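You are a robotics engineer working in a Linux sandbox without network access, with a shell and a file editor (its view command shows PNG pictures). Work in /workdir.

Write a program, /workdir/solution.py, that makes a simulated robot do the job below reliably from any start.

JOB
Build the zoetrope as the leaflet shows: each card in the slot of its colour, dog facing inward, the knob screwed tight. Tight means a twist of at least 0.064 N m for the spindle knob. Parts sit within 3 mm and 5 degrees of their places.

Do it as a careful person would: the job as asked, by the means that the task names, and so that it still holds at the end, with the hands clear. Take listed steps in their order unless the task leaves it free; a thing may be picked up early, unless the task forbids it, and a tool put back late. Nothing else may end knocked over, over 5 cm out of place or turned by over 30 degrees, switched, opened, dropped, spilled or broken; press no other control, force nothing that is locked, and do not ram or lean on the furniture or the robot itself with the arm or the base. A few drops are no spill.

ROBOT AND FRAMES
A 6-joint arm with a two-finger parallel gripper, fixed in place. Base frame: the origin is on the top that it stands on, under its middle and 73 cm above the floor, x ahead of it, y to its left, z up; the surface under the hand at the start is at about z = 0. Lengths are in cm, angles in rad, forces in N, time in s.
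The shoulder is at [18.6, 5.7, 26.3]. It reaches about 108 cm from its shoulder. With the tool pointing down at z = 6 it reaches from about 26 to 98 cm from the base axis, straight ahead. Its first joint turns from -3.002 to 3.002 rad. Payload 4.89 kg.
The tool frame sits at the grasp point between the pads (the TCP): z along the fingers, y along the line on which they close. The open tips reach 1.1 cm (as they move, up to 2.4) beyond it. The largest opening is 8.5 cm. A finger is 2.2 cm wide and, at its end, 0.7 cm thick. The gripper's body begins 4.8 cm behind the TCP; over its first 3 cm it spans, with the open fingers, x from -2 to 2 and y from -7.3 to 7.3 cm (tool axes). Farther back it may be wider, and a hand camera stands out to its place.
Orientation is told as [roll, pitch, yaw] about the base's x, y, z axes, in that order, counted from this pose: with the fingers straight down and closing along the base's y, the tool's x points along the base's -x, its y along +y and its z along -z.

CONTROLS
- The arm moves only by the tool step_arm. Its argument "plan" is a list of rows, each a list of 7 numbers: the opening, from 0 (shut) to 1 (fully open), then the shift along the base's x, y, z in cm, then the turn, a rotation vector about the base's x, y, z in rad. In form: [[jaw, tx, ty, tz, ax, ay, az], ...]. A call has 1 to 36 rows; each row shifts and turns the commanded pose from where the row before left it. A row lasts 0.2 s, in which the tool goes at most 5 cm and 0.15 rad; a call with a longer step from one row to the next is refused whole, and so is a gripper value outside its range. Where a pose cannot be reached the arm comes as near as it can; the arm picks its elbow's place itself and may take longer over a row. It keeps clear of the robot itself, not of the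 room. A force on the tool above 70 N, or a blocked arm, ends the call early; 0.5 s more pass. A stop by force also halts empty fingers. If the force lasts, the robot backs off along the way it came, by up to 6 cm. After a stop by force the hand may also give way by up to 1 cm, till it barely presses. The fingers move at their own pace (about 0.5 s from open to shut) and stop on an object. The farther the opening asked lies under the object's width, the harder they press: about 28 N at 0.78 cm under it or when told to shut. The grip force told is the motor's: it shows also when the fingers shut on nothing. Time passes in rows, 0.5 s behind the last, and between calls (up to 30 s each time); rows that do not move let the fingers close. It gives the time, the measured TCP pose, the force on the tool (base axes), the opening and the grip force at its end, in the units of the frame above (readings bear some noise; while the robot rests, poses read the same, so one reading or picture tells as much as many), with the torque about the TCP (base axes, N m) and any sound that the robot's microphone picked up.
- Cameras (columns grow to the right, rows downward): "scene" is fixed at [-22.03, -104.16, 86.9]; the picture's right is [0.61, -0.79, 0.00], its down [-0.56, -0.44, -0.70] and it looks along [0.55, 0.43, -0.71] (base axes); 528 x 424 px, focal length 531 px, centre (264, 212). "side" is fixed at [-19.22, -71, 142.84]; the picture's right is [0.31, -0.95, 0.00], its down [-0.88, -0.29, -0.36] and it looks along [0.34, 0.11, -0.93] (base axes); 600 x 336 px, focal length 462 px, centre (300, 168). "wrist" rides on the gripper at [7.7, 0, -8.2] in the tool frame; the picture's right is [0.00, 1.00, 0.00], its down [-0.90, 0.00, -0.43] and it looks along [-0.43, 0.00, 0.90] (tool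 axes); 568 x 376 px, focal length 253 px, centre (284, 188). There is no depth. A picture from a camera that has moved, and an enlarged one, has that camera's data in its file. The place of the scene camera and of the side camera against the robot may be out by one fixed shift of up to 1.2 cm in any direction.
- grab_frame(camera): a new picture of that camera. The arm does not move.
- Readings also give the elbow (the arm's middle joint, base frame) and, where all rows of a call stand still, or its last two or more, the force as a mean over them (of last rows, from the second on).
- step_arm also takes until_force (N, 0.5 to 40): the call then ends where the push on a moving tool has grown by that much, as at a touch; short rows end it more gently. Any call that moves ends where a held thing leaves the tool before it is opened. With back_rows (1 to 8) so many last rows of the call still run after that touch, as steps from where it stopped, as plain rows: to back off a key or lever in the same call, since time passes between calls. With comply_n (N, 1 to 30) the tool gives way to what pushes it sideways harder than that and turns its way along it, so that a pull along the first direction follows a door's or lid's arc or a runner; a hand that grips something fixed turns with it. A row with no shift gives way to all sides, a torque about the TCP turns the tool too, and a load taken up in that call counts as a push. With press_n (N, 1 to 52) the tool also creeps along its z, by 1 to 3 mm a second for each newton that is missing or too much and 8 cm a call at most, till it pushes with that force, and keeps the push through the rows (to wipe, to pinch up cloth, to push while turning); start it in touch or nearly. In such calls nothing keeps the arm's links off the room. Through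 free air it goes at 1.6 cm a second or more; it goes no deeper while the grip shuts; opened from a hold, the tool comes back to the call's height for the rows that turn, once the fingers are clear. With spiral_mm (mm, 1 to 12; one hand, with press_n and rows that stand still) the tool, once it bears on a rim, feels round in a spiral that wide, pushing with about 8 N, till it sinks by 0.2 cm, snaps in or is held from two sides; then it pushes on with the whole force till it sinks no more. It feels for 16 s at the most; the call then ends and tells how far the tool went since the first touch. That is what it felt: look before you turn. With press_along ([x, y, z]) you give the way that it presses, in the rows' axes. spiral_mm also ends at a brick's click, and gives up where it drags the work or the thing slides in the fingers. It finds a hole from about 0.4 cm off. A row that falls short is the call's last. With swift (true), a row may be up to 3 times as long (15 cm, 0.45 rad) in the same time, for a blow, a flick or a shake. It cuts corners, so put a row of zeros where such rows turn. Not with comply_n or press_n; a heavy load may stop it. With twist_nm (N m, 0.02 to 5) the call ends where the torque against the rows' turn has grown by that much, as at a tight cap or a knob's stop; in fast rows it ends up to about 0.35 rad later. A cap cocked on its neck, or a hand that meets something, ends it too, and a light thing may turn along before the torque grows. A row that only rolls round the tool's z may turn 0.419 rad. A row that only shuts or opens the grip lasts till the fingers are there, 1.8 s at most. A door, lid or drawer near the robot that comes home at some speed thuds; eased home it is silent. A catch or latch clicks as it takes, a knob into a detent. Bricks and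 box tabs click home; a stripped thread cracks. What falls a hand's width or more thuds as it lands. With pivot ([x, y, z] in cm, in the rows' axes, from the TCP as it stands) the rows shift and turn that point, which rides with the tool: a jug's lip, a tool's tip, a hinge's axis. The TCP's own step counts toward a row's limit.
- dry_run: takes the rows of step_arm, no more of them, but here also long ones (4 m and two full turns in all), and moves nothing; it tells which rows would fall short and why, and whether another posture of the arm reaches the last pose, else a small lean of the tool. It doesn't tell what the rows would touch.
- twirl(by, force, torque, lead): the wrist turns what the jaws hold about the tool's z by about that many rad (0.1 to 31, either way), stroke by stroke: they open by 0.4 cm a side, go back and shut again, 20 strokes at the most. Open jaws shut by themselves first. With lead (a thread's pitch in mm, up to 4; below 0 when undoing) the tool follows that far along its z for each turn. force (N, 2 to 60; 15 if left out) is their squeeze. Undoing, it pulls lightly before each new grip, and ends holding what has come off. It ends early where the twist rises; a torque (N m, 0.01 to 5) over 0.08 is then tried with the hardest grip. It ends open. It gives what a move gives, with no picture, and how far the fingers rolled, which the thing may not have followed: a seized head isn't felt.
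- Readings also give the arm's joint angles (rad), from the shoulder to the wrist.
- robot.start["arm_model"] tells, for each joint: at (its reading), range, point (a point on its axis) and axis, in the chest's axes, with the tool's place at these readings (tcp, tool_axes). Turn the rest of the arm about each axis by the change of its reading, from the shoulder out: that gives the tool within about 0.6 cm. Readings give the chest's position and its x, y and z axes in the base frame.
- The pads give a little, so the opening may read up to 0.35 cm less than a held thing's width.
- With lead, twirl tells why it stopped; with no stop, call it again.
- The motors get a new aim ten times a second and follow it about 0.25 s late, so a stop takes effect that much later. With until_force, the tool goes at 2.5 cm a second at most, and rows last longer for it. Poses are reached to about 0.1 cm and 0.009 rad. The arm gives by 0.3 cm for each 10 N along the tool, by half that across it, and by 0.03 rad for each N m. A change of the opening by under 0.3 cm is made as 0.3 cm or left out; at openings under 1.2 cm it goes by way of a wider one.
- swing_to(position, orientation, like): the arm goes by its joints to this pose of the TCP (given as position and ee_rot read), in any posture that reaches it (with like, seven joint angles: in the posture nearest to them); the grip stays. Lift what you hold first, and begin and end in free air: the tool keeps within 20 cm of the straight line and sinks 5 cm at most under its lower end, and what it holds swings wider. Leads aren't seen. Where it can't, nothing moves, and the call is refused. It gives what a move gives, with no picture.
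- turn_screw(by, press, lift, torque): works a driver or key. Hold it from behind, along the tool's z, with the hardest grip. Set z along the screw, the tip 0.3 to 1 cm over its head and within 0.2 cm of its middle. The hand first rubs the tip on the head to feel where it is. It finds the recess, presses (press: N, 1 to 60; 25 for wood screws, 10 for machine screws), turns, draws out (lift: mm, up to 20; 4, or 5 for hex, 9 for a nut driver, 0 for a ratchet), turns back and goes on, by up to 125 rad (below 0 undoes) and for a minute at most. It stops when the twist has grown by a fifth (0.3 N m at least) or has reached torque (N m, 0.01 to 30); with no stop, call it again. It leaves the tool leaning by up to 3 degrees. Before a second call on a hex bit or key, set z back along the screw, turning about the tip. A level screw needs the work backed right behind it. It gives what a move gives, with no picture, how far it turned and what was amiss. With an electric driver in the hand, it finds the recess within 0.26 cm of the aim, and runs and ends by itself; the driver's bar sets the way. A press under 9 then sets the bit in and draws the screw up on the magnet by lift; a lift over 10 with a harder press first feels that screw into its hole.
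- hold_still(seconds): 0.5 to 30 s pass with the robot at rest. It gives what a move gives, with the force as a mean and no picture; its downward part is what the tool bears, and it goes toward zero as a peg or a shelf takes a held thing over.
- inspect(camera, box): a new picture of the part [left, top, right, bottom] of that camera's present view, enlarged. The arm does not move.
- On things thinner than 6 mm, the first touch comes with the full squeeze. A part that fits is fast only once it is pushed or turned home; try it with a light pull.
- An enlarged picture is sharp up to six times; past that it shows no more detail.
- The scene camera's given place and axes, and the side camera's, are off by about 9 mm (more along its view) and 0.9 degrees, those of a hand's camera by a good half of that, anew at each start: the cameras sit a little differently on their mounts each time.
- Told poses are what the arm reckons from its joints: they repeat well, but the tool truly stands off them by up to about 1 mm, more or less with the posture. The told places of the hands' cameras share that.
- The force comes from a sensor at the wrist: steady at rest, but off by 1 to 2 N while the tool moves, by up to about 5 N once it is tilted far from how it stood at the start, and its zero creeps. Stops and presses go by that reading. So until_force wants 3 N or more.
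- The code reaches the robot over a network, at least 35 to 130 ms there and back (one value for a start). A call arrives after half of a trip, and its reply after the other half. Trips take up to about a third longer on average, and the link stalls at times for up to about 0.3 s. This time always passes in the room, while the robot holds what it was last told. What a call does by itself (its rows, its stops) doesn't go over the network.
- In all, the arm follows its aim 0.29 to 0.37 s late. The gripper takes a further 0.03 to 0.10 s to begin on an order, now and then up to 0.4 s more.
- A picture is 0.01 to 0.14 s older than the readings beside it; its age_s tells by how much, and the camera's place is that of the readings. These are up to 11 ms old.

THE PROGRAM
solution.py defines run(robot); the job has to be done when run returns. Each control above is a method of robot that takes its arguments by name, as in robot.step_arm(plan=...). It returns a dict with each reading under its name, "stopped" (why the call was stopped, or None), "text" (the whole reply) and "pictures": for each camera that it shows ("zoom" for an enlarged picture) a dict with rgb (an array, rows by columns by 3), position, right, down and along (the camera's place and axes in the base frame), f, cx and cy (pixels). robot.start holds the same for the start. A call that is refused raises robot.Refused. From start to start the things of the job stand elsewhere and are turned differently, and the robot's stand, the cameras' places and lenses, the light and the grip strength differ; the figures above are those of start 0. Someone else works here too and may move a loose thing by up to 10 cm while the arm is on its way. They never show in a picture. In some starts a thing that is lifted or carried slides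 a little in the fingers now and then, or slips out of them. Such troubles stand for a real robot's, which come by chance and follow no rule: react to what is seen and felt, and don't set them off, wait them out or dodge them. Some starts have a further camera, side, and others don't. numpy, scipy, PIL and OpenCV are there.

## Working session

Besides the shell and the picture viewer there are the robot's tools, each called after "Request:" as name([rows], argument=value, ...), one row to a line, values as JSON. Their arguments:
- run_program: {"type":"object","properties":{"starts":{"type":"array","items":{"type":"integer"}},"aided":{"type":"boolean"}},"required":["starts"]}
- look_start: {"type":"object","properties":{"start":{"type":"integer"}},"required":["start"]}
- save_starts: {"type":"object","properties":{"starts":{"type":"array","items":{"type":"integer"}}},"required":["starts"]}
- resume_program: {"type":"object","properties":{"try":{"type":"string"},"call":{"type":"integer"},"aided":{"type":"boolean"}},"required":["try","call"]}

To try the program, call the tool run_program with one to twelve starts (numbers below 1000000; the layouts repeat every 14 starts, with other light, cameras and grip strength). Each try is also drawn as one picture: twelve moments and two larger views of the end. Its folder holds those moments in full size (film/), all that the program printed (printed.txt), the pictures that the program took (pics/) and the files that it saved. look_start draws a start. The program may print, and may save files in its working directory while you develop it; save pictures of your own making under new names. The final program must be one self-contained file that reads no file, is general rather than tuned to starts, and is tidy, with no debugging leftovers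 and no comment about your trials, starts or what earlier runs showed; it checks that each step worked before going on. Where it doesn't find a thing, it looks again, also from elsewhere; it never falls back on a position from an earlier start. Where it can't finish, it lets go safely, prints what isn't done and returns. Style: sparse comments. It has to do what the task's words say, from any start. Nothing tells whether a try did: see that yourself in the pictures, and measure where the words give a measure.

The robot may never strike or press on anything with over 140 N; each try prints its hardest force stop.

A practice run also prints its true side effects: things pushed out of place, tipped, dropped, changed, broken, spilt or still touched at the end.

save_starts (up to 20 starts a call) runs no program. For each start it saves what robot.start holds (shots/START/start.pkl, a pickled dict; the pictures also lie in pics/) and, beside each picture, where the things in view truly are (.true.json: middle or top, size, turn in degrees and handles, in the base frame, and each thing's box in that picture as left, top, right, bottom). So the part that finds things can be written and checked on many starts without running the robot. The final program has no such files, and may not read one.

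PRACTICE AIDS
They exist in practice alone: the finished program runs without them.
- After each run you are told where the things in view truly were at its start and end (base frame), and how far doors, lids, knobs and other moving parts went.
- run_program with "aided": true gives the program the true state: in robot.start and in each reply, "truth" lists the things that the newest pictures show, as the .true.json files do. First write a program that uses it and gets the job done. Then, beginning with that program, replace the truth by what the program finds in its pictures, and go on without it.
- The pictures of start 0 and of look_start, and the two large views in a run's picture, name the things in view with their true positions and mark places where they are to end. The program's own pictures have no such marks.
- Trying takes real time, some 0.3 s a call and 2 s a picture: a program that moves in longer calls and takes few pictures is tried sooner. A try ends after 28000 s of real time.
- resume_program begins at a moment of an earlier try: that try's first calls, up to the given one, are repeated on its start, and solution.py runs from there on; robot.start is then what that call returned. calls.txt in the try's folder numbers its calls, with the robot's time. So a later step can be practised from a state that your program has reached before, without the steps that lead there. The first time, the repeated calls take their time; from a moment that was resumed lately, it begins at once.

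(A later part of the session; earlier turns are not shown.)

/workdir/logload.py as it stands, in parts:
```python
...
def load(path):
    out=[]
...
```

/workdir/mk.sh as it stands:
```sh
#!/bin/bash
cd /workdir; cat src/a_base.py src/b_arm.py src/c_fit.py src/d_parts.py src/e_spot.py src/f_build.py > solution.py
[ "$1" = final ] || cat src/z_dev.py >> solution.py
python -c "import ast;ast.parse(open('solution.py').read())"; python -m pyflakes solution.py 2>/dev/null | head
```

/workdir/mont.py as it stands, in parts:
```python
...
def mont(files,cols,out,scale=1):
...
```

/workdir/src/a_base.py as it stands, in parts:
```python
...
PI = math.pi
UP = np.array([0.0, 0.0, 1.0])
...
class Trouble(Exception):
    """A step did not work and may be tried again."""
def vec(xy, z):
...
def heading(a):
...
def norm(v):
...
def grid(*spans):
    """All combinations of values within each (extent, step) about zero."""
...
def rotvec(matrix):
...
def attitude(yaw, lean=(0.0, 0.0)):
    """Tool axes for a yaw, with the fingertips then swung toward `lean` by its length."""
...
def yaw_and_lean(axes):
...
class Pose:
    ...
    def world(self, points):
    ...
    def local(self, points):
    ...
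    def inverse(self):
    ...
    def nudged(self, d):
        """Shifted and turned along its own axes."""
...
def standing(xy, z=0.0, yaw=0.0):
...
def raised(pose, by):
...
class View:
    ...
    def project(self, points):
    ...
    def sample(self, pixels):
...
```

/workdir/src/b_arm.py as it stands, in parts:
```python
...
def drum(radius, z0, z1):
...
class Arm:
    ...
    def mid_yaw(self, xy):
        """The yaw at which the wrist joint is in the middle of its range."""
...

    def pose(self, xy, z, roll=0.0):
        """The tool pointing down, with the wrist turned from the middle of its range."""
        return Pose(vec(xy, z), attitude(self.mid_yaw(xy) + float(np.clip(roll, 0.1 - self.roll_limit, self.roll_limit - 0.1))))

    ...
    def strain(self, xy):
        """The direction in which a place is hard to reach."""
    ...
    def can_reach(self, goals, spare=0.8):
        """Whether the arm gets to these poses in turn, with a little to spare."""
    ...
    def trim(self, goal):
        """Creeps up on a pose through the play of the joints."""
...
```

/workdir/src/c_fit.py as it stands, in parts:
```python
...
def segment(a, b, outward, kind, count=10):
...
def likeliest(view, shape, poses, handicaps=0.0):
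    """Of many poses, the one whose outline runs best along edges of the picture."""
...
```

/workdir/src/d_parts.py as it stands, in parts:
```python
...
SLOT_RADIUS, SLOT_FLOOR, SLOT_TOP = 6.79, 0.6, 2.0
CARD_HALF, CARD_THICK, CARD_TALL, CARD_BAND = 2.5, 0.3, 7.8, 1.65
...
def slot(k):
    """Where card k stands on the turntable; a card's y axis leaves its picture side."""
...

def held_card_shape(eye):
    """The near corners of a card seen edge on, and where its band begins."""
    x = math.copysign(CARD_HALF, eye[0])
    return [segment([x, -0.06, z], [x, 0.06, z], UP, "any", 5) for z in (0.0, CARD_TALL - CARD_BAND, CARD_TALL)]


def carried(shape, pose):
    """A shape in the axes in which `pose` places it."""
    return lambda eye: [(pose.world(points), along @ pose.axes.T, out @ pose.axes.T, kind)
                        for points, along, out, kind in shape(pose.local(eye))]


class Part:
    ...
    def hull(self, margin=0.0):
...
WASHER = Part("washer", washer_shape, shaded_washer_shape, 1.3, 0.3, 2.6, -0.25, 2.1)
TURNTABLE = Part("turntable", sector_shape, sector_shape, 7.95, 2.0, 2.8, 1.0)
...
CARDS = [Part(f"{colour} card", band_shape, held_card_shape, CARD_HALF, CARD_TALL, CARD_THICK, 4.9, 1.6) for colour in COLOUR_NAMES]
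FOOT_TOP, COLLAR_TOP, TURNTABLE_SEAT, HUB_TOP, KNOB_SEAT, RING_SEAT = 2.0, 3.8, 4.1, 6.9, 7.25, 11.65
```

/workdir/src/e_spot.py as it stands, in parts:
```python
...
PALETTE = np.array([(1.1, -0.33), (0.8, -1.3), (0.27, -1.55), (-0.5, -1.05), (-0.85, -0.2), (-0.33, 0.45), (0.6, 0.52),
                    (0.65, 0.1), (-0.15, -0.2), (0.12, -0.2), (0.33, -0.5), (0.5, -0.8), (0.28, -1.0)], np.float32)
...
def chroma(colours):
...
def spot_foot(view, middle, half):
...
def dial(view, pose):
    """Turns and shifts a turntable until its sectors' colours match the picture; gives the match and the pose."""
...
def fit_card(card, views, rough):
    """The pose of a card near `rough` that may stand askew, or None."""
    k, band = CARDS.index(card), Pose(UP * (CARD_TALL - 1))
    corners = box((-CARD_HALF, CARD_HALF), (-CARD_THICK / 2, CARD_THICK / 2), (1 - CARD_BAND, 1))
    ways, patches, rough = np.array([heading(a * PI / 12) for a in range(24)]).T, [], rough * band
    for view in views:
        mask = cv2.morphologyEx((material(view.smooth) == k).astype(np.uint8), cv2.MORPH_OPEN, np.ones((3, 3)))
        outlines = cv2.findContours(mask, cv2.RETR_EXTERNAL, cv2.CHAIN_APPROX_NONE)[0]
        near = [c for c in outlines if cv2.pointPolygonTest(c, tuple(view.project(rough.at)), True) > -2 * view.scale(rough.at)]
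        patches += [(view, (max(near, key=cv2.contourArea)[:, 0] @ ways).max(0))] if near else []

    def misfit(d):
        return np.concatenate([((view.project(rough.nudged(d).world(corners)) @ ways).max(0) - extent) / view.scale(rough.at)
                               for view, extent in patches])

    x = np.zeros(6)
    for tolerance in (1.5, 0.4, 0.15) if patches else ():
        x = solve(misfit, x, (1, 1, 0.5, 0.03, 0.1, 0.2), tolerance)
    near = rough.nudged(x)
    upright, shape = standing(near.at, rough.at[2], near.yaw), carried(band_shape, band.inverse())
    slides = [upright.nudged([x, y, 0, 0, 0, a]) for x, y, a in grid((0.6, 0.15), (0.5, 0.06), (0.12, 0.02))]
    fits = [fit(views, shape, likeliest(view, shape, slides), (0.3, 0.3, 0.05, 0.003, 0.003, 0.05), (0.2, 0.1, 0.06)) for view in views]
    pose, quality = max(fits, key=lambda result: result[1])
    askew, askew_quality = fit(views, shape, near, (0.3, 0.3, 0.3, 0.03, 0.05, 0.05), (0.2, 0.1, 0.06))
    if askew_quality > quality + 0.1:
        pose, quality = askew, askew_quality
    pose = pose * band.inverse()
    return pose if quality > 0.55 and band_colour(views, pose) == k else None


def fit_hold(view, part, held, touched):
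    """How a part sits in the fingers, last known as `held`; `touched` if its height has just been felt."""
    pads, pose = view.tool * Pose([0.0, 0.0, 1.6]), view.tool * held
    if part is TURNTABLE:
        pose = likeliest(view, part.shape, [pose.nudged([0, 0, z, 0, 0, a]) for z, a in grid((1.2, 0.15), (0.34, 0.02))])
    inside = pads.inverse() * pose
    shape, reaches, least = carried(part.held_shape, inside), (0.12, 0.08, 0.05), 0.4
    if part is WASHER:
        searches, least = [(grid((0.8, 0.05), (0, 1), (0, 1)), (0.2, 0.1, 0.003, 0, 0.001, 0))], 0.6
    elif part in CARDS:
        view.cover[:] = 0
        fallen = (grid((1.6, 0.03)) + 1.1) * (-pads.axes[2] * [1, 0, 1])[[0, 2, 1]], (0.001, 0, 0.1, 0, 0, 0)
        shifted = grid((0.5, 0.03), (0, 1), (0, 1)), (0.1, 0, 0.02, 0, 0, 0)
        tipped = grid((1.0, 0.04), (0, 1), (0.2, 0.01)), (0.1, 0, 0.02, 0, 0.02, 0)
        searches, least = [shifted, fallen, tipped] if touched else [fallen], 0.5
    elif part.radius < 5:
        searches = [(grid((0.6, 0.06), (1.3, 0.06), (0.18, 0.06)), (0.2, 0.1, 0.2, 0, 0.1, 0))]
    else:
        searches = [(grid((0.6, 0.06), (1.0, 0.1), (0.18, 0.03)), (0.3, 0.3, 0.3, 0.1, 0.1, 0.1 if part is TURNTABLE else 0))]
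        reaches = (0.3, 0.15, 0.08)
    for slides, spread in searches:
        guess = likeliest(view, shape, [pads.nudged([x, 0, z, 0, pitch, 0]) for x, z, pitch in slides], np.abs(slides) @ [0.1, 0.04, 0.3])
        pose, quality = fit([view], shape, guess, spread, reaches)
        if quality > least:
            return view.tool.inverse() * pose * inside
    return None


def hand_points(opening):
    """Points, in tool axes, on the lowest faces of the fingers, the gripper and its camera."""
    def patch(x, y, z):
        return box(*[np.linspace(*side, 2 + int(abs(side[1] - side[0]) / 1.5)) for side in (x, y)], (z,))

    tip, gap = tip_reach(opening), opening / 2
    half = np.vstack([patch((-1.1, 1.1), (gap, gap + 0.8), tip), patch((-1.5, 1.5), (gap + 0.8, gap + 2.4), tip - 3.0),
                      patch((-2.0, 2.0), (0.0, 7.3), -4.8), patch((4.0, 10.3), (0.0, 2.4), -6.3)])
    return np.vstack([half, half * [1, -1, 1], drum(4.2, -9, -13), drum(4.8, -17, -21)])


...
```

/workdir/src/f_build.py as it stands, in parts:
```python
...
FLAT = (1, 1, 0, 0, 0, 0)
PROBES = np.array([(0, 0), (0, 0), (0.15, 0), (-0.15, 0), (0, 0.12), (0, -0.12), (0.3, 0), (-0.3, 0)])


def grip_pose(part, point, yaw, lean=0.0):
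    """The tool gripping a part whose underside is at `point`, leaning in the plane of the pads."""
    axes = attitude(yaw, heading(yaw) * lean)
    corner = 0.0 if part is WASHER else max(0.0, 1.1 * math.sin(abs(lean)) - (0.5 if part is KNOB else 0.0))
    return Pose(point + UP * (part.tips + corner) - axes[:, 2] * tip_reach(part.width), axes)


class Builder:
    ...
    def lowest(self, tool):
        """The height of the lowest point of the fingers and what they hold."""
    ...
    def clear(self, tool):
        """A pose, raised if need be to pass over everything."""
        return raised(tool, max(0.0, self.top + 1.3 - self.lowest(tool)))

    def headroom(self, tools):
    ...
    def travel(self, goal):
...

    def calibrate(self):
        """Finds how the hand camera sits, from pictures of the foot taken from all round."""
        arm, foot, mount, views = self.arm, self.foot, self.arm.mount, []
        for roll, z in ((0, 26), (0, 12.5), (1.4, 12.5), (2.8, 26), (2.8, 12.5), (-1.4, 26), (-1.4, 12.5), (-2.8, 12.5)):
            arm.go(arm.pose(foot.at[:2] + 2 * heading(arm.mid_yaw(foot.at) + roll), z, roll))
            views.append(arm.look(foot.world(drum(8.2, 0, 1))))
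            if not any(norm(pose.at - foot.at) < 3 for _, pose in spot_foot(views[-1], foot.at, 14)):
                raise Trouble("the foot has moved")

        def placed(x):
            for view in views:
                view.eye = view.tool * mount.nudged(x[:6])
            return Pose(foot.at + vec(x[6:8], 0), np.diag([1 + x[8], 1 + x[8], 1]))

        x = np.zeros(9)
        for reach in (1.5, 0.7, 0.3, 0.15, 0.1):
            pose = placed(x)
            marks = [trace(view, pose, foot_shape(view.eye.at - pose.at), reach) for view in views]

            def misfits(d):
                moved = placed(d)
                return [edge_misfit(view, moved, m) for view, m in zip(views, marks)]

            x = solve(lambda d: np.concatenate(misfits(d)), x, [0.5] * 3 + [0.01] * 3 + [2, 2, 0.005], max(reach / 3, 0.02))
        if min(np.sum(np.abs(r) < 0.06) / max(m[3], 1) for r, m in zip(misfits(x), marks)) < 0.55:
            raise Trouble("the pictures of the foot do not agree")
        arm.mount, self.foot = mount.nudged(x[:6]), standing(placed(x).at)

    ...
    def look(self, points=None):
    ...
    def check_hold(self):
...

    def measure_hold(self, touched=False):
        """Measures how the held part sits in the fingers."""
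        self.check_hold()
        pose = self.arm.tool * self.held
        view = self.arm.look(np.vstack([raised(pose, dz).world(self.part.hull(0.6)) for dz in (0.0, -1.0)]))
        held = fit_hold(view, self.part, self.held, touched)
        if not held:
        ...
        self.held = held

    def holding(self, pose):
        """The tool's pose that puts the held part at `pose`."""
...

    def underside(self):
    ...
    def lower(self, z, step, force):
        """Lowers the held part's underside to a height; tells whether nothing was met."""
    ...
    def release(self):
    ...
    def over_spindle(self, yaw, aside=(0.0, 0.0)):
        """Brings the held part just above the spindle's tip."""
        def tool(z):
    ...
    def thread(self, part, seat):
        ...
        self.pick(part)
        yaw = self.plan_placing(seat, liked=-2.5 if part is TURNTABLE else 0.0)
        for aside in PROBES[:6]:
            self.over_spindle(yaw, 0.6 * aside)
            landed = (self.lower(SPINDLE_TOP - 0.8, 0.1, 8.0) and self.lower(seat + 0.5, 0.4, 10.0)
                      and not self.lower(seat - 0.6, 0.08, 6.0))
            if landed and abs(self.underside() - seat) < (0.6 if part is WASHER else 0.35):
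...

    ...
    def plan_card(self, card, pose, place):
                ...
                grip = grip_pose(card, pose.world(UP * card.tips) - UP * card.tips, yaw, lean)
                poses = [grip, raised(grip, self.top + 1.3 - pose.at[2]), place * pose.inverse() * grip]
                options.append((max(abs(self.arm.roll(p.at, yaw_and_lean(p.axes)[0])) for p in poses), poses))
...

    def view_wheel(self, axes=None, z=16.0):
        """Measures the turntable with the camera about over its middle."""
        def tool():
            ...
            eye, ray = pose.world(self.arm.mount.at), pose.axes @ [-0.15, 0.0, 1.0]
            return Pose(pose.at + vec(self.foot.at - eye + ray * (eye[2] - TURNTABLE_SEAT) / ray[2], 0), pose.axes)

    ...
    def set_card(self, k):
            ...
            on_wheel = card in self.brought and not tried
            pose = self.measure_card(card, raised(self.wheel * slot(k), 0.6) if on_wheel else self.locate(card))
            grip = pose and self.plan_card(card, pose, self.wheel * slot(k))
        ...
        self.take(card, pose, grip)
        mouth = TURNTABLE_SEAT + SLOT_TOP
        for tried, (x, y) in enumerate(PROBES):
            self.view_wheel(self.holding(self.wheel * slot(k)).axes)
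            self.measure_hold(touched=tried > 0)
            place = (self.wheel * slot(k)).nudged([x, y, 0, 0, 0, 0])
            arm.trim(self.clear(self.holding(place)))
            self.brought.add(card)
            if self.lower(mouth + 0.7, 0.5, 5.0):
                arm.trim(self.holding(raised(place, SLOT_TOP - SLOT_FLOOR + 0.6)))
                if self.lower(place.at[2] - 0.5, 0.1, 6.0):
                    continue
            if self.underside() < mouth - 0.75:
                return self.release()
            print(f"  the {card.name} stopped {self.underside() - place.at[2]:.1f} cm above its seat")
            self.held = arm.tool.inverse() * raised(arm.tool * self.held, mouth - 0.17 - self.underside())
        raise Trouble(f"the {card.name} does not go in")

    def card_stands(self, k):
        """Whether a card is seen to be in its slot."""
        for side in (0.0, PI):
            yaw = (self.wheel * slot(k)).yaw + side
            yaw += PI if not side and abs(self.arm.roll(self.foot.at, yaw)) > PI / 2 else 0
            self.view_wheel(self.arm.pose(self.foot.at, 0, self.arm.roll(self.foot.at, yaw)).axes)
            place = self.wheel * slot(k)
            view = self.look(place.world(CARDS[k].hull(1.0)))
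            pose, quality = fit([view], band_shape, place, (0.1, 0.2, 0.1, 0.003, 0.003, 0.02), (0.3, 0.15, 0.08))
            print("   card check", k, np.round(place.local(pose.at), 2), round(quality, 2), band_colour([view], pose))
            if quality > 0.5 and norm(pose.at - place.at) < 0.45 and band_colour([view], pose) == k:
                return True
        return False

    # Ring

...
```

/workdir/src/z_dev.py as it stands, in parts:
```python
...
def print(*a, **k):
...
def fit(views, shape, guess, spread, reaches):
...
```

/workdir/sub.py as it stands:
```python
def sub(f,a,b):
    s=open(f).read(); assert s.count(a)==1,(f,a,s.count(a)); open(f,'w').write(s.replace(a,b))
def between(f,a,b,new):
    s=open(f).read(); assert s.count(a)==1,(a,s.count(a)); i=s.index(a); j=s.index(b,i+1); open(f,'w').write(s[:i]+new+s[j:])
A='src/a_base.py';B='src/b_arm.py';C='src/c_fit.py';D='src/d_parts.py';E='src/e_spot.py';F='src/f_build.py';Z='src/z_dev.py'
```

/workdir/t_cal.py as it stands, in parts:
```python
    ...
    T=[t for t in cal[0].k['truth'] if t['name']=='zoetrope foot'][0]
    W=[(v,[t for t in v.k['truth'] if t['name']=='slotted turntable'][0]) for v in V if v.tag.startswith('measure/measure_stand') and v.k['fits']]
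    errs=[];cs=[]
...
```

```bash
cd /workdir && cat > t_show.py <<'E'
from logload import *
ims=[]
for a in sys.argv[1:]:
    r,c=a.split(':'); V=load(glob.glob(f'runs/{r}/log.pkl')[0]); v=min(V,key=lambda v:abs(v.k['call']-int(c)))
    im=np.clip(v.rgb[...,::-1]*1.6,0,255).astype(np.uint8).copy()
    T=[t for t in v.k['truth'] if t['name']=='picture card']; t=min(T,key=lambda t:norm(t['centre']-v.tool.at))
    h=v.tool*Pose(*v.k['held0']); p=Pose(np.array(t['centre'])-h.axes[:,2]*3.9,h.axes)
    for o in held_card_shape(p.local(v.eye.at)):
        q=v.project(p.world(o[0][2])); cv2.line(im,(int(q[0])+12,int(q[1])),(int(q[0])+30,int(q[1])),(0,255,255),1)
    for o in held_card_shape(h.local(v.eye.at)):
        q=v.project(h.world(o[0][2])); cv2.line(im,(int(q[0])-12,int(q[1])),(int(q[0])-30,int(q[1])),(255,255,0),1)
    ims.append(cv2.resize(im[:,184:384],(400,752)))
mont(ims,4,'/tmp/a.png')
E
python t_show.py 019_start10:521 019_start12:354 019_start7:414 024_start40:827; awk '/set_card 6/{c++} c>=1' runs/024_start40/dev.txt | grep -v "fit " | head -50 | cut -c1-170
```

```text
[800 1110s]  > set_card 6
[803 1112s]    located purple card [ 72.97 -30.98   1.6 ] 131
[815 1123s]  > take purple card [ 73.03 -31.     1.57] [ 73.03 -31.     8.89]
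[827 1142s]      hold change [ 0.   -0.    1.59] [-0.  0. -0.] w 0.28
[827 1142s]      truth picture card [ 0.03 -0.03  1.65] tilt 0 mine 0.2
[834 1154s]      lower 6.8 True 6.82 [0.  0.2 0.7]
[841 1166s]      lower 4.25 True 4.23 [ 0.  -0.4  1.1]
[845 1169s]      hold change [-0.49  0.   -0.02] [-0.    3.67  0.  ] w 0.28
[845 1169s]      truth picture card [ 0.68 -0.4   1.68] tilt 0 mine 3.7
[848 1176s]      lower 6.8 True 6.74 [0.6 0.5 0.7]
[855 1188s]      lower 4.25 True 4.43 [0.1 0.  4.9]
[859 1192s]      hold change [-0. -0. -0.] [-0.   -0.03 -0.  ] w 0.28
[859 1192s]      truth picture card [ 0.79 -0.39  1.51] tilt 4 mine 0.2
[864 1201s]      lower 6.8 True 6.73 [-0.2  0.2  0.6]
[870 1212s]      lower 4.28 True 4.44 [-0.3  0.3  4.6]
[874 1215s]      hold change [0.49 0.   0.01] [-0.    3.24  0.  ] w 0.28
[874 1215s]      truth picture card [ 0.49 -0.33  1.65] tilt 3 mine 3.6
[881 1226s]      lower 6.8 True 6.8 [-0.3  0.2  0.2]
[883 1233s]      lower 4.27 True 4.18 [-0.8 -0.1  0.6]
[887 1236s]      hold change [0.06 0.   0.  ] [0.   0.15 0.  ] w 0.28
[887 1236s]      truth picture card [ 0.6  -0.36  1.56] tilt 7 mine 0.3
[894 1248s]      lower 6.8 True 6.77 [-0.5  0.1  0.2]
[901 1260s]      lower 4.27 True 4.29 [-1.6 -1.6  2.6]
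[905 1263s]      hold change [ 0.06 -0.   -0.  ] [-0.    0.94  0.  ] w 0.28
[905 1263s]      truth picture card [ 0.53 -0.3   1.53] tilt 7 mine 1.0
[912 1275s]      lower 6.8 True 6.73 [-0.3 -0.2  0.8]
[917 1285s]    ! ['stopped in row 26: the force on the tool changed by as much as was ask'] [49.18, -38.22, 13.39] F [-0.7, 0.7, 1.9] w 0.28
[917 1285s]      lower 4.28 False 4.6 [-0.7  0.7  1.9]
[923 1294s]    card check 6 [-0.    0.05 -0.01] 0.07 6
[927 1301s]    card check 6 [ 0.03  0.02 -0.01] 0.17 6
[927 1301s]  > set_card 6
[934 1310s]  > take purple card [ 48.04 -37.5    5.3 ] [ 47.04 -37.12  12.5 ]
[944 1324s]      hold change [0.01 0.   0.04] [-0. -0.  0.] w 0.28
[944 1324s]      truth picture card [ 0.22 -0.12  0.07] tilt 4 mine 0.3
[951 1335s]      lower 6.8 True 6.75 [-0.8 -0.1  0.2]
[954 1341s]    ! ['stopped in row 15: the force on the tool changed by as much as was ask'] [48.87, -37.86, 13.0] F [-0.2, -0.4, 2.7] w 0.28
[954 1341s]      lower 4.27 False 5.67 [-0.2 -0.4  2.7]
[954 1341s]   the purple card stopped 0.9 cm above its seat
[958 1344s]      hold change [-0.51  0.   -0.09] [-0.   -4.19 -0.  ] w 0.28
[958 1344s]      truth picture card [ 0.   -0.05 -0.22] tilt 4 mine 4.1
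[965 1355s]      lower 6.8 True 6.83 [-0.2  0.1  0.2]
[968 1363s]    ! ['stopped in row 26: the force on the tool changed by as much as was ask'] [48.91, -37.88, 11.75] F [-0.2, 0.3, 1.8] w 0.28
[968 1363s]      lower 4.29 False 4.68 [-0.2  0.3  1.8]
[974 1369s]    card check 6 [ 0.07  0.03 -0.05] 0.81 6
[974 1369s]  > set_card 7
[977 1371s]    located pink card [45.2  -9.58  1.6 ] 167
[989 1387s]  > take pink card [45.32 -9.62  1.64] [45.32 -9.62  8.96]
[1001 1406s]      hold change [-0.    0.   -0.07] [ 0. -0.  0.] w 0.28
[1001 1406s]      truth picture card [ 0.   -0.05 -0.08] tilt 0 mine 0.3
[1006 1415s]      lower 6.8 True 6.74 [-0.3  0.5  1.2]
```

View /tmp/a.png

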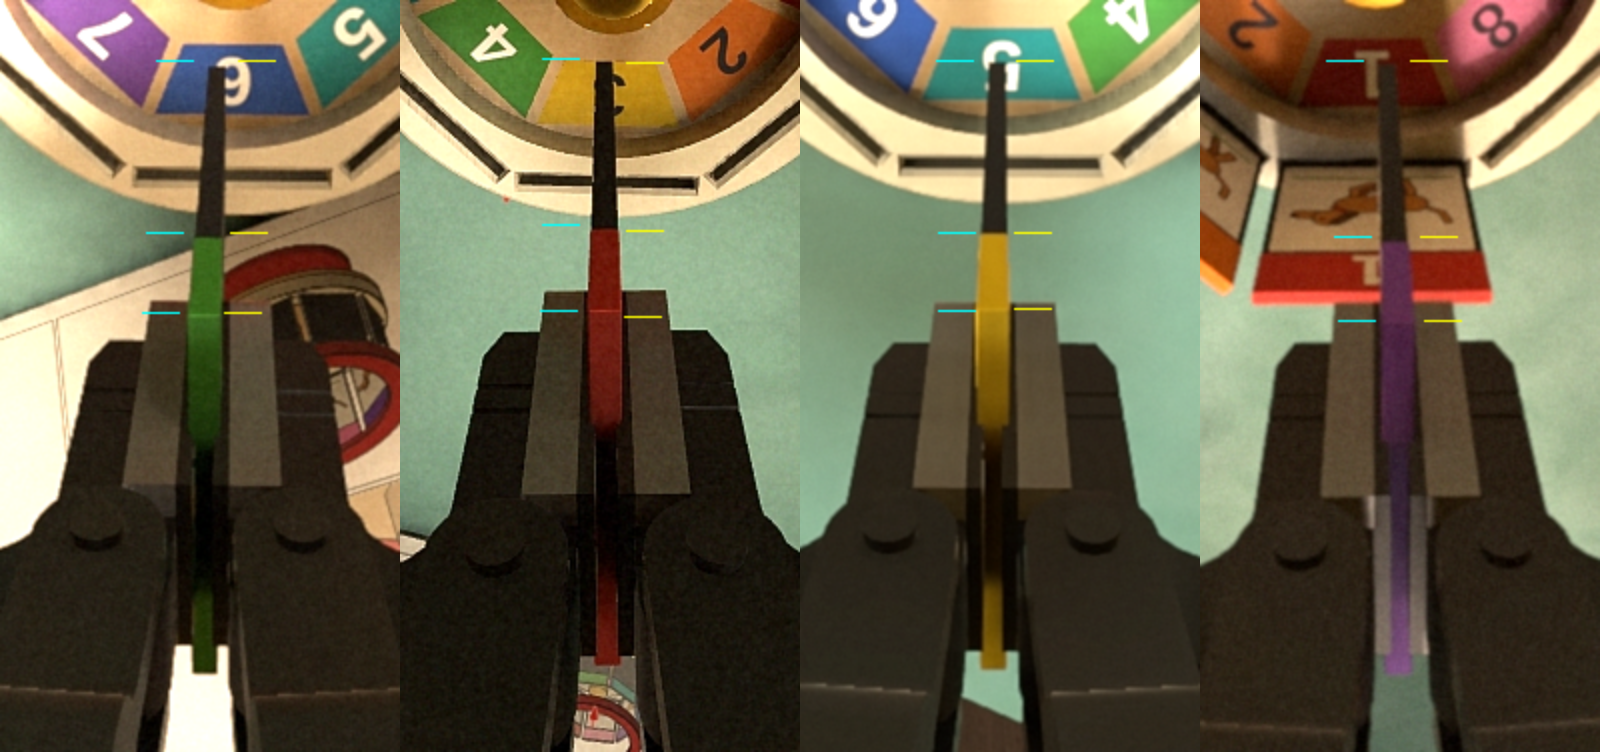

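```bash
cd /workdir && python - <<'E'
from sub import *
between(D,'def held_card_shape','def carried','''def held_card_shape(eye):
    """Of a card seen edge on: the near lower corner, the start of the band and the far upper corner."""
    near = math.copysign(CARD_HALF, eye[0])
    return [segment([x, -0.06, z], [x, 0.06, z], UP, "any", 5) for x, z in ((near, 0.0), (near, CARD_TALL - CARD_BAND), (-near, CARD_TALL))]


''')
between(E,'def fit_hold(view','def hand_points','''def fit_held_card(view, card, held):
    """How a card sits in the fingers, or None."""
    pads = view.tool * Pose([0.0, 0.0, 1.6])
    inside = pads.inverse() * view.tool * held
    shape = carried(held_card_shape, inside)
    (bottom, band, corner), up = [edge[0][2] for edge in shape(pads.local(view.eye.at))], inside.axes[:, 2]
    steps = np.array([0.06, 0.15, 0.3, 0.5, -0.06, -0.15, -0.3, -0.5])[:, None]
    points = np.array([bottom - 2 * steps * up, band + steps * up, corner + steps * [1, 0, 0]])
    x, z, pitch = (grid((1.2, 0.08), (1.7, 0.1), (0.24, 0.02)) + [0, 1.1, 0]).T[..., None, None]
    moved = np.stack([points[..., 0] * np.cos(pitch) + points[..., 2] * np.sin(pitch) + x - z * up[0], points[..., 1] + 0 * x,
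                      points[..., 2] * np.cos(pitch) - points[..., 0] * np.sin(pitch) - z * up[2]], -1)
    colours = view.sample(view.project(pads.world(moved)))
    level = np.exp(-np.sum((chroma(colours) - PALETTE[CARDS.index(card)]) ** 2, -1) / 0.4)
    level[:, 0] = np.log(colours[:, 0].sum(-1) + 30)
    change = np.clip(level[..., :4].mean(-1) - level[..., 4:].mean(-1), -0.6, 0.6)
    best = np.argmax(change @ [0.7, 2.0, 1.0] - (0.3 * np.abs(x) + 0.05 * np.abs(z) + np.abs(pitch)).ravel())
    x, z, pitch = (value.ravel()[best] for value in (x, z, pitch))
    view.cover[:] = 0
    guess = pads.nudged([x - z * up[0], 0, -z * up[2], 0, pitch, 0])
    pose, quality = fit([view], shape, guess, (0.05, 0, 0.2, 0, 0.01, 0), (0.12, 0.08, 0.05))
    print("      cardhold", np.round(change[best], 2), round(x, 2), round(z, 2), round(pitch, 2))
    return view.tool.inverse() * pose * inside if quality > 0.5 and change[best, 1] > 0.15 else None


def fit_hold(view, part, held):
    """How a round part, last known as `held`, sits in the fingers, or None."""
    pads, pose = view.tool * Pose([0.0, 0.0, 1.6]), view.tool * held
    if part is TURNTABLE:
        pose = likeliest(view, part.shape, [pose.nudged([0, 0, z, 0, 0, a]) for z, a in grid((1.2, 0.15), (0.34, 0.02))])
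    inside = pads.inverse() * pose
    shape, reaches = carried(part.held_shape, inside), (0.12, 0.08, 0.05)
    if part is WASHER:
        slides, spread = grid((0.8, 0.05), (0, 1), (0, 1)), (0.2, 0.1, 0.003, 0, 0.001, 0)
    elif part.radius < 5:
        slides, spread = grid((0.6, 0.06), (1.3, 0.06), (0.18, 0.06)), (0.2, 0.1, 0.2, 0, 0.1, 0)
    else:
        slides, spread = grid((0.6, 0.06), (1.0, 0.1), (0.18, 0.03)), (0.3, 0.3, 0.3, 0.1, 0.1, 0.1 if part is TURNTABLE else 0)
        reaches = (0.3, 0.15, 0.08)
    guess = likeliest(view, shape, [pads.nudged([x, 0, z, 0, pitch, 0]) for x, z, pitch in slides], np.abs(slides) @ [0.1, 0.04, 0.3])
    pose, quality = fit([view], shape, guess, spread, reaches)
    return view.tool.inverse() * pose * inside if quality > (0.6 if part is WASHER else 0.4) else None


''')
E
cat > t_hold3.py <<'E'
from logload import *
import builtins,time
n=0;Q=[];ER=[];CH=[];last=[]
g=fit_hold.__globals__
g['print']=lambda *a,**k: last.append(a) if a and a[0]=="      cardhold" else builtins.print(*a,**k)
t0=time.time()
for f in sorted(sum([glob.glob(f'runs/{r}*/log.pkl') for r in sys.argv[1:]],[])):
    V=load(f); first=True; E0=[]
    for v in V:
        if v.tag.startswith('measure_card'): first=True
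        if 'held' not in v.k or 'card' not in v.k['part']: continue
        if first: h=Pose(*v.k['held0'])
        of=g['fit']; got=[]
        g['fit']=lambda *a:(got.append(of(*a)),got[-1])[1]
        card=[c for c in CARDS if c.name==v.k['part']][0]
        r=fit_held_card(v,card,h); g['fit']=of
        T=[t for t in v.k['truth'] if t['name']=='picture card']; t=min(T,key=lambda t:norm(t['centre']-v.tool.at))
        e=(r.world([0,0,3.9])-v.tool.local(t['centre'])) if r else np.ones(3)*np.nan
        tilt=np.degrees(math.acos(min(1,(v.tool*r).axes[2,2]))) if r else np.nan
        n+=1; Q.append(got[-1][1]); CH.append(last[-1][1])
        if not r or abs(e[0])>0.15 or abs(e[2])>0.3 or got[-1][1]<0.6 or abs(tilt-t['tilt'])>1.5: print(f[5:16],v.k['call'],v.k['part'],first,[round(x[1],2) for x in got],e,t['tilt'],round(tilt,1),*last[-1][1:])
        else: ER.append([*e,first,tilt-t['tilt']]); E0.append([*e,np.degrees(rotvec(r.axes@h.axes.T))[1]])
        first=False
    if E0: print(f[5:16],'mean',np.mean(E0,0))
ER=np.array(ER)
print(n,np.percentile(Q,[2,10,50]),np.percentile(CH,[2,10,50],0),(time.time()-t0)/n)
for k in (1,0): print(k,ER[ER[:,3]==k].mean(0),ER[ER[:,3]==k].std(0))
E
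python t_hold3.py 019 024
```

```text
019_start10 mean [-0.035  0.008  0.05  -0.045]
019_start12 605 purple card True [1.0] [ 0.237  0.049 -0.187] 0 2.6 [0.59 0.6  0.6 ] 0.0 0.7 0.04
019_start12 mean [-0.037  0.002  0.019  0.034]
019_start7/ 335 red card True [1.0] [ 0.172 -0.04  -0.117] 0 2.2 [0.45 0.6  0.38] 0.16 -0.2 0.04
019_start7/ mean [-0.022  0.018  0.045 -0.05 ]
019_start8/ mean [0.003 0.006 0.024 0.068]
024_start28 425 orange card True [0.87] [ 0.549 -0.08  -0.443] 0 5.3 [0.47 0.6  0.6 ] 0.4 -0.4 0.1
024_start28 733 pink card True [1.0] [ 0.258  0.03  -0.515] 0 0.9 [0.43 0.53 0.19] 0.16 0.3 -0.02
024_start28 mean [-0.048 -0.005  0.002 -0.04 ]
024_start29 313 red card True [1.0] [ 0.338  0.034 -0.27 ] 0 3.2 [0.58 0.6  0.6 ] 0.32 -0.2 0.04
024_start29 331 red card False [1.0] [ 0.15   0.013 -0.159] 0 2.2 [0.6 0.6 0.6] 0.16 -0.1 0.02
024_start29 981 pink card False [1.0] [ 0.21  -0.015 -0.222] 1 2.9 [0.38 0.59 0.59] 0.32 -0.2 0.04
024_start29 mean [-0.012 -0.007 -0.008  0.009]
024_start30 528 blue card True [1.0] [ 0.336 -0.03  -0.227] 1 3.0 [0.55 0.6  0.57] 0.16 -0.1 0.06
024_start30 612 pink card True [0.93] [ 0.48   0.083 -0.316] 1 3.6 [0.6  0.47 0.36] 0.4 -0.4 0.06
024_start30 mean [-0.02  -0.027  0.049  0.012]
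024_start31 335 red card True [0.67] [-0.013 -0.039 -0.025] 0 1.6 [0.59 0.59 0.53] 0.08 0.0 0.02
024_start31 mean [0.01  0.055 0.04  0.095]
024_start33 mean [-0.022  0.027  0.079  0.054]
024_start34 mean [ 0.023  0.006 -0.055  0.141]
024_start37 366 orange card True [1.0] [ 0.22   0.072 -0.104] 1 2.1 [0.59 0.6  0.57] 0.0 0.0 0.02
024_start37 455 yellow card False [1.0] [ 0.166 -0.058 -0.116] 1 0.6 [0.6  0.59 0.6 ] 0.16 -0.1 0.02
024_start37 488 yellow card False [1.0] [ 0.198 -0.061 -0.181] 1 0.5 [0.6  0.54 0.6 ] 0.16 -0.1 0.02
024_start37 608 yellow card False [1.0] [ 0.339 -0.06  -0.063] 0 4.4 [0.59 0.6  0.6 ] 0.08 0.0 0.08
024_start37 mean [ 0.028 -0.003 -0.026  0.042]
024_start39 mean [-0.022  0.001 -0.012 -0.051]
024_start40 335 red card True [1.0] [-0.157 -0.017  0.011] 0 0.2 [0.6 0.6 0.6] 0.0 0.1 0.0
024_start40 845 purple card False [0.0] [nan nan nan] 0 nan [0.6  0.6  0.01] 0.0 0.6 0.18
024_start40 859 purple card False [0.67] [ 0.215 -0.013  0.181] 4 2.5 [0.59 0.6  0.  ] 0.08 0.2 0.12
024_start40 874 purple card False [0.0] [nan nan nan] 3 nan [ 0.6   0.6  -0.02] 0.0 0.3 0.12
024_start40 887 purple card False [0.67] [ 0.138 -0.057  0.303] 7 0.3 [ 0.6   0.6  -0.02] 0.0 0.3 0.1
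024_start40 944 purple card True [1.0] [ 0.488  0.025 -0.12 ] 4 4.1 [0.54 0.6  0.6 ] 0.08 -0.1 0.08
024_start40 958 purple card False [1.0] [ 0.468  0.047 -0.176] 4 3.6 [0.6 0.6 0.6] 0.08 -0.1 0.06
024_start40 mean [-0.014  0.007  0.009 -0.087]
024_start41 744 pink card True [0.33] [nan nan nan] 9 nan [-0.03  0.42  0.6 ] -0.16 2.4 0.02
024_start41 mean [-0.04   0.004 -0.013 -0.069]
179 [0.667 0.92  1.   ] [[0.206 0.441 0.   ]
 [0.388 0.538 0.27 ]
 [0.6   0.6   0.6  ]] 0.0804901775701086
1 [-0.014  0.007  0.014  1.     0.285] [0.048 0.043 0.055 0.    0.329]
0 [-0.005  0.003 -0.004  0.     0.045] [0.056 0.044 0.055 0.    0.429]
```

```bash
cd /workdir && python - <<'E'
from sub import *
between(E,'def fit_held_card','def fit_hold(view','''def fit_held_card(view, card, held):
    """How a card, last known as `held`, sits in the fingers, or None. It may have slid down or been tipped."""
    pads = view.tool * Pose([0.0, 0.0, 1.6])
    inside = pads.inverse() * view.tool * held
    shape, down = carried(held_card_shape, inside), -pads.axes[2]
    steps = np.array([0.05, 0.12, 0.25, 0.45, -0.05, -0.12, -0.25, -0.45])[:, None]
    across = [2 * steps * down, -steps * down, steps * [1, 0, 0]]
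    points = np.array([edge[0][2] + way for edge, way in zip(shape(pads.local(view.eye.at)), across)])
    view.cover[:], best = 0, (0.5, None)
    for spans, handicap in ((((0, 1), (1.7, 0.04), (0, 1)), 0.0), (((1.2, 0.06), (1.7, 0.06), (0.24, 0.02)), 0.2)):
        x, z, pitch = (grid(*spans)[::1] + [0, 1.1, 0]).T[..., None, None]
        moved = np.stack([points[..., 0] * np.cos(pitch) + points[..., 2] * np.sin(pitch) + x + z * down[0], points[..., 1] + 0 * x,
                          points[..., 2] * np.cos(pitch) - points[..., 0] * np.sin(pitch) + z * down[2]], -1)
        colours = np.concatenate([view.sample(part) for part in np.array_split(view.project(pads.world(moved)), 4)])
        level = np.exp(-np.sum((chroma(colours) - PALETTE[CARDS.index(card)]) ** 2, -1) / 0.4)
        level[:, 0] = np.tanh(np.log(colours[:, 0].sum(-1) / (colours[:, 0, 4:].sum(-1).mean(-1, keepdims=True) + 1) + 0.1))
        change = level[..., :4].mean(-1) - level[..., 4:].mean(-1)
        i = np.argmax(change @ [1.0, 2.0, 1.0] - (0.3 * np.abs(x) + 0.05 * np.abs(z) + np.abs(pitch)).ravel())
        guess = pads.nudged([x.flat[i] + z.flat[i] * down[0], 0, z.flat[i] * down[2], 0, pitch.flat[i], 0])
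        pose, quality = fit([view], shape, guess, (0.04, 0, 0.2, 0, 0.008, 0), (0.12, 0.08, 0.05))
        print("      cardhold", np.round(change[i], 2), round(x.flat[i], 2), round(z.flat[i], 2), round(pitch.flat[i], 2))
        if change[i, 1] > 0.15 and quality - handicap > best[0]:
            best = quality - handicap, view.tool.inverse() * pose * inside
        if best[0] > 0.8:
            break
    return best[1]


''')
E
sed -i 's/\[::1\] + \[0, 1.1/ + [0, 1.1/' src/e_spot.py
python t_hold3.py 019 024 | grep -v " mean "
```

```text
019_start7/ 335 red card True [0.67, 1.0] [ 0.175 -0.04  -0.122] 0 2.2 [0.43 0.85 0.37] 0.18 -0.22 0.04
024_start37 590 yellow card True [0.67, 1.0] [ 0.348  0.032 -0.129] 1 4.8 [0.64 0.7  0.87] 0.06 0.02 0.1
024_start40 335 red card True [1.0] [-0.155 -0.017  0.009] 0 0.2 [0.83 0.73 0.77] 0.0 0.1 0.0
024_start40 944 purple card True [1.0] [ 0.242  0.025 -0.036] 4 0.4 [-0.36  0.59  0.89] 0.0 -0.14 0.0
024_start40 958 purple card False [1.0] [ 0.223  0.047 -0.095] 4 0.2 [-0.21  0.58  0.9 ] 0.0 -0.14 0.0
024_start41 744 pink card True [0.0, 0.67] [nan nan nan] 9 nan [0.01 0.43 0.75] -0.24 2.54 0.02
179 [0.867 0.933 1.   ] [[-0.008  0.426  0.   ]
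 [ 0.268  0.518  0.22 ]
 [ 0.67   0.75   0.59 ]] 0.03146814500819371
1 [-0.017  0.007  0.016  1.     0.221] [0.044 0.044 0.053 0.    0.316]
0 [-0.016 -0.004  0.003  0.     0.039] [0.047 0.045 0.052 0.    0.355]
```

```bash
cd /workdir && python t_show.py 019_start7:335 024_start37:590 024_start40:944 024_start40:335
```

```text
(no output)
```

View /tmp/a.png

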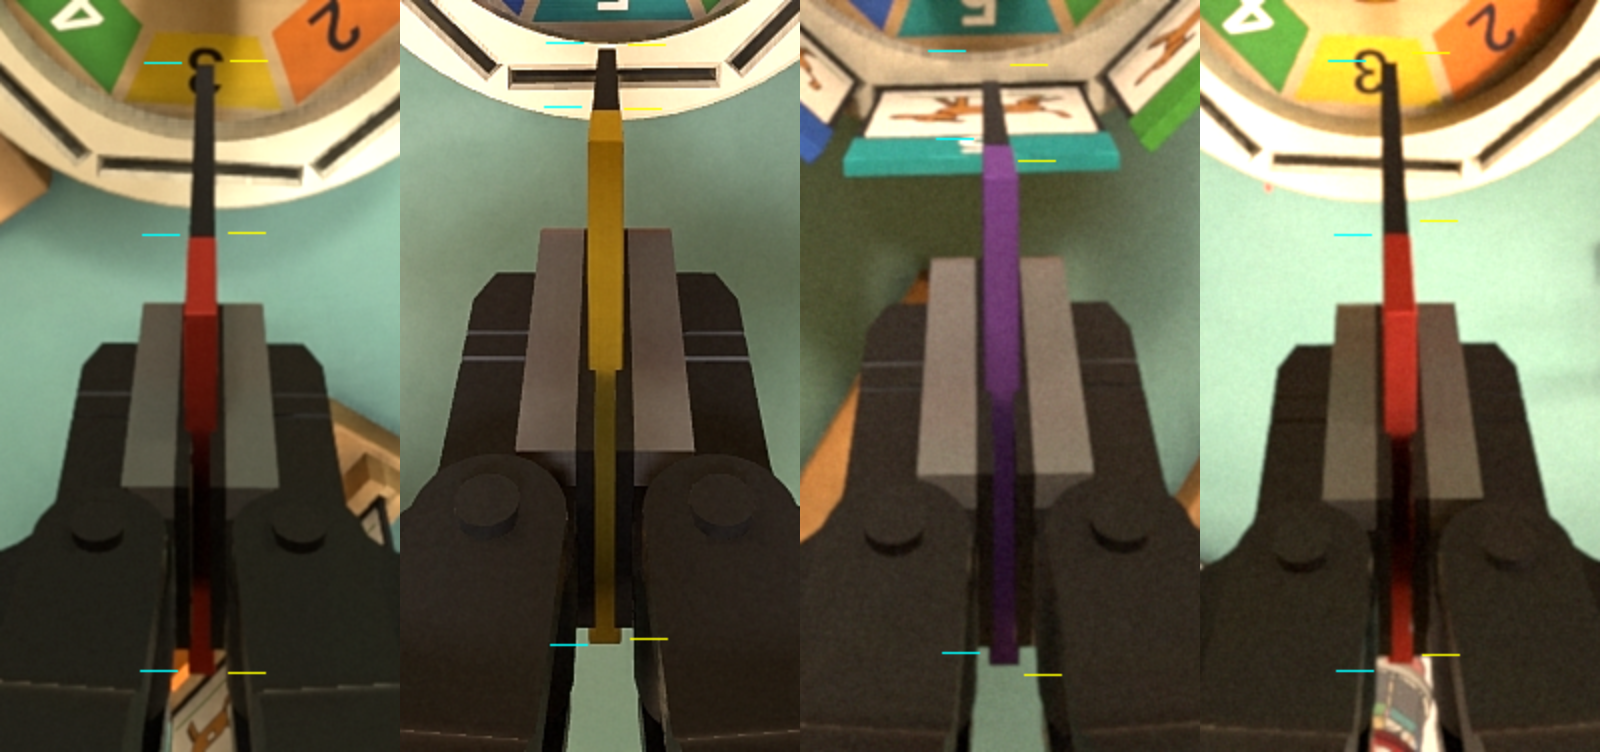

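```bash
cd /workdir && python - <<'E'
from sub import *
sub(E,'def fit_held_card(view, card, held):\n    """How a card, last known as `held`, sits in the fingers, or None. It may have slid down or been tipped."""',
 'def fit_held_card(view, card, held, knocked):\n    """How a card, last known as `held`, sits in the fingers, or None. It may have slid down or, if `knocked`, been tipped."""')
sub(E,'        if best[0] > 0.8:\n','        if best[0] > (0.8 if knocked else 0.5):\n')
sub(E,'''        print("      cardhold", np.round(change[i], 2), round(x.flat[i], 2), round(z.flat[i], 2), round(pitch.flat[i], 2))\n''','')
sub(E,'quality - handicap > best[0]:\n            best = quality - handicap,','quality - handicap > best[0]:\n            best = quality - handicap,')
sub(E,'''    upright, shape = standing(near.at, rough.at[2], near.yaw), carried(band_shape, band.inverse())
    slides = [upright.nudged([x, y, 0, 0, 0, a]) for x, y, a in grid((0.6, 0.15), (0.5, 0.06), (0.12, 0.02))]
    fits = [fit(views, shape, likeliest(view, shape, slides), (0.3, 0.3, 0.05, 0.003, 0.003, 0.05), (0.2, 0.1, 0.06)) for view in views]
''','''    shape, fits = carried(band_shape, band.inverse()), []
    for upright in (standing(near.at, rough.at[2], near.yaw), rough):
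        slides = [upright.nudged([x, y, 0, 0, 0, a]) for x, y, a in grid((0.6, 0.15), (0.5, 0.06), (0.12, 0.02))]
        fits += [fit(views, shape, guess, (0.3, 0.3, 0.05, 0.003, 0.003, 0.05), (0.12, 0.08, 0.06))
                 for guess in [upright] + [likeliest(view, shape, slides) for view in views]]
''')
between(F,'    def calibrate(self)','        def placed(x)','''    def calibrate(self):
        """Finds how the hand camera sits, from pictures of the foot taken from all round."""
        arm, foot, mount, views = self.arm, self.foot, self.arm.mount, []
        for roll, z, aside in ((0, 26, 0), (0, 12.5, 0), (1.4, 12.5, 0), (1.4, 30, 10), (1.4, 30, -10), (2.8, 26, 0), (2.8, 12.5, 0),
                               (-1.4, 30, 10), (-1.4, 30, -10), (-1.4, 12.5, 0), (-2.8, 12.5, 0)):
            yaw = arm.mid_yaw(foot.at) + roll
            xy = foot.at[:2] + 2 * heading(yaw) + aside * heading(yaw + PI / 2)
            self.travel(self.within_reach(arm.pose(xy, z, arm.roll(xy, yaw))))
            views.append(arm.look(foot.world(drum(8.2, 0, 1))))
            if not any(norm(pose.at - foot.at) < 3 for _, pose in spot_foot(views[-1], foot.at, 14)):
                raise Trouble("the foot has moved")

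''')
sub(F,'''        """A pose, raised if need be to pass over everything."""
        return raised(tool, max(0.0, self.top + 1.3 - self.lowest(tool)))
''','''        """A pose, raised if need be to pass over everything, even if the held part slides."""
        return raised(tool, max(0.0, self.top + 1.3 + (self.part.tall - self.part.tips if self.part else 0.0) - self.lowest(tool)))

    def within_reach(self, tool):
        """A pose to look from, shifted as far as the arm needs."""
        arm, (yaw, lean) = self.arm, yaw_and_lean(tool.axes)
        for back in (0.0, 2.0, 4.0, 6.0, 9.0, 12.0, 0.0):
            xy = tool.at[:2] - back * arm.strain(tool.at)
            pose = arm.pose(xy, tool.at[2], arm.roll(xy, yaw), lean)
            if arm.can_reach([pose]):
                break
        return pose
''')
sub(B,'''    def pose(self, xy, z, roll=0.0):''','''    def pose(self, xy, z, roll=0.0, lean=(0.0, 0.0)):''')
sub(B,'''self.roll_limit - 0.1))))''','''self.roll_limit - 0.1)), lean))''')
sub(F,'''            return Pose(pose.at + vec(self.foot.at - eye + ray * (eye[2] - TURNTABLE_SEAT) / ray[2], 0), pose.axes)''',
'''            return self.within_reach(Pose(pose.at + vec(self.foot.at - eye + ray * (eye[2] - TURNTABLE_SEAT) / ray[2], 0), pose.axes))''')
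between(F,'    def measure_hold(self','    def holding(self','''    def measure_hold(self, knocked=False):
        """Measures how the held part sits in the fingers."""
        self.check_hold()
        part, pose = self.part, self.arm.tool * self.held
        view = self.arm.look(np.vstack([raised(pose, dz).world(part.hull(0.6)) for dz in (0.0, part.tips - part.tall)]))
        held = fit_held_card(view, part, self.held, knocked) if part in CARDS else fit_hold(view, part, self.held)
        if not held:
            raise Trouble(f"the {part.name} is not to be made out in the fingers")
        self.held = held

''')
sub(F,'raised(grip, self.top + 1.3 - pose.at[2])','raised(grip, self.top + 4.2 - pose.at[2])')
between(F,'        mouth = TURNTABLE_SEAT + SLOT_TOP','    # Ring','''        mouth = TURNTABLE_SEAT + SLOT_TOP
        for tried, (x, y) in enumerate(PROBES[:10]):
            self.view_wheel(self.holding(self.wheel * slot(k)).axes)
            self.measure_hold(knocked=tried > 0)
            place = (self.wheel * slot(k)).nudged([1.5 * x, y, 0, 0, 0, 0])
            arm.trim(self.clear(self.holding(place)))
            self.brought.add(card)
            if self.lower(mouth + 0.7, 0.5, 4.0):
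                arm.trim(self.holding(raised(place, SLOT_TOP - SLOT_FLOOR + 0.6)))
                if self.lower(place.at[2] - 1.0, 0.1, 4.0):
                    continue
            if self.underside() > mouth - 0.75:
                self.measure_hold()
            if self.underside() < mouth - 0.75:
                return self.release()
            print(f"  the {card.name} stopped {self.underside() - place.at[2]:.1f} cm above its seat")
        raise Trouble(f"the {card.name} does not go in")

    def card_stands(self, k):
        """Whether a card is seen to be in its slot."""
        for side in (0.0, PI):
            yaw = (self.wheel * slot(k)).yaw + side
            yaw += PI if not side and abs(self.arm.roll(self.foot.at, yaw)) > PI / 2 else 0
            self.view_wheel(attitude(yaw))
            place = self.wheel * slot(k)
            pose = fit_card(CARDS[k], [self.look(place.world(CARDS[k].hull(1.0)))], place)
            print("   card check", k, pose and np.round(place.local(pose.at), 2))
            if pose and norm(pose.at - place.at) < 0.4 and pose.axes[2, 2] > math.cos(0.06):
                return True
        return False

''')
sub(F,'raised(self.wheel * slot(k), 0.6) if on_wheel','self.wheel * slot(k) if on_wheel')
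between(F,'PROBES = ','\n\n\ndef grip_pose','PROBES = np.array([(0.0, 0.0)] * 2 + [size * heading(a * PI / 3) for size in (0.09, 0.17) for a in (0, 3, 1, 4, 2, 5)])')
sub(F,'''        for aside in PROBES[:6]:
            self.over_spindle(yaw, 0.6 * aside)''','''        for aside in PROBES[:4 if part is TURNTABLE else None]:
            self.over_spindle(yaw, aside)''')
sub(F,'not self.lower(seat - 0.6, 0.08, 6.0)','not self.lower(seat - 1.0, 0.08, 5.0)')
E
sed -i 's/r=fit_held_card(v,card,h)/r=fit_held_card(v,card,h,not first)/; s/ CH.append(last\[-1\]\[1\])//; s/,\*last\[-1\]\[1:\]//; s/np.percentile(CH,\[2,10,50\],0),//' t_hold3.py
python t_hold3.py 019 024 | grep -v " mean "
cat > t_check.py <<'E'
from logload import *
import time
n=0;t0=time.time();D=[]
for f in sorted(sum([glob.glob(f'runs/{r}*/log.pkl') for r in sys.argv[1:]],[])):
    V=load(f); L=[l for l in open(f.replace('log.pkl','dev.txt')) if 'card check' in l]
    ks={int(l[1:].split()[0]):int(l.split('card check ')[1][0]) for l in L}
    for i,v in enumerate(V):
        if not v.tag.startswith('card_stands'): continue
        k=ks[v.k['call']]; w=V[i-1]; T=[t for t in w.k['truth'] if t['name']=='slotted turntable']
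        if not T: continue
        t=T[0]; m,p=dial(w,standing(t['centre'],4.1)); 
        p=likeliest(w,sector_shape,[p.nudged([x,y,0,0,0,a]) for x,y,a in grid((0.4,0.1),(0.4,0.1),(0.08,0.02))])
        p,q=fit([w],sector_shape,p,(1,1,.03,0,0,.1),(.2,.1,.06)); place=p*slot(k)
        c=[t for t in v.k['truth'] if t['name']=='picture card' and norm(t['centre']-place.world([0,0,3.9]))<2]
        true=bool(c) and abs(c[0]['centre'][2]-8.6)<0.15 and c[0]['tilt']<4
        r=fit_card(CARDS[k],[v],place); ok=bool(r and norm(r.at-place.at)<0.4 and r.axes[2,2]>math.cos(.06)); n+=1
        if ok: D.append(place.local(r.at))
        if ok!=true: print(f[5:16],v.k['call'],k,'true',true,c and (c[0]['centre'][2],c[0]['tilt']),r and (place.local(r.at),np.degrees(math.acos(min(1,r.axes[2,2])))))
print(n,len(D),np.std(D,0),np.abs(D).max(0),(time.time()-t0)/n)
E
python t_check.py 019 024; cat t_card.py | head -30
```

```text
024_start37 590 yellow card True [0.67] [ 0.148  0.032 -0.359] 1 1.2
024_start40 335 red card True [1.0] [-0.155 -0.017  0.009] 0 0.2
024_start40 944 purple card True [1.0] [ 0.242  0.025 -0.036] 4 0.4
024_start40 958 purple card False [1.0] [ 0.223  0.047 -0.095] 4 0.2
024_start41 744 pink card True [0.0, 0.67] [nan nan nan] 9 nan
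179 [0.667 0.933 1.   ] 0.02587112900931076
1 [-0.016  0.007  0.015  1.     0.22 ] [0.045 0.044 0.055 0.    0.314]
0 [-0.016 -0.004  0.003  0.     0.039] [0.047 0.045 0.052 0.    0.355]
129 119 [0.047 0.098 0.025] [0.105 0.251 0.071] 0.23136483976083208
from logload import *
V=load('runs/017_start4/log.pkl')
vs=[v for v in V if v.tag.startswith('measure_card')]
_fit=fit
def fit(*a):
    r=_fit(*a); print('   q',round(r[1],2),end=''); return r
R={0:(40.68,-1.52,159),1:(71.33,-23.61,151),2:(71.46,-23.34,153),3:(71.42,-23.3,151),4:(34.96,5.88,158)}
for i in range(8):
    x,y,a=R.get(i,(36.4,5.55,156)); k=[0,1,1,1,2,2,2,2][i]
    p=fit_card(CARDS[k],vs[2*i:2*i+2],standing((x,y),1.6,math.radians(a)))
    t=[t for t in vs[2*i].k['truth'] if t['name']=='picture card']; t=min(t,key=lambda t:norm(np.array(t['centre'][:2])-(x,y)))
    print(vs[2*i].k['call'],p and (p.world([0,0,3.9]),np.degrees(rotvec(turn(-UP*p.yaw)@p.axes)),round(np.degrees(p.yaw),1)),t['centre'],t['tilt'],t['yaw']+180)
```

```bash
cd /workdir && ./mk.sh
```

```text
(no output)
```

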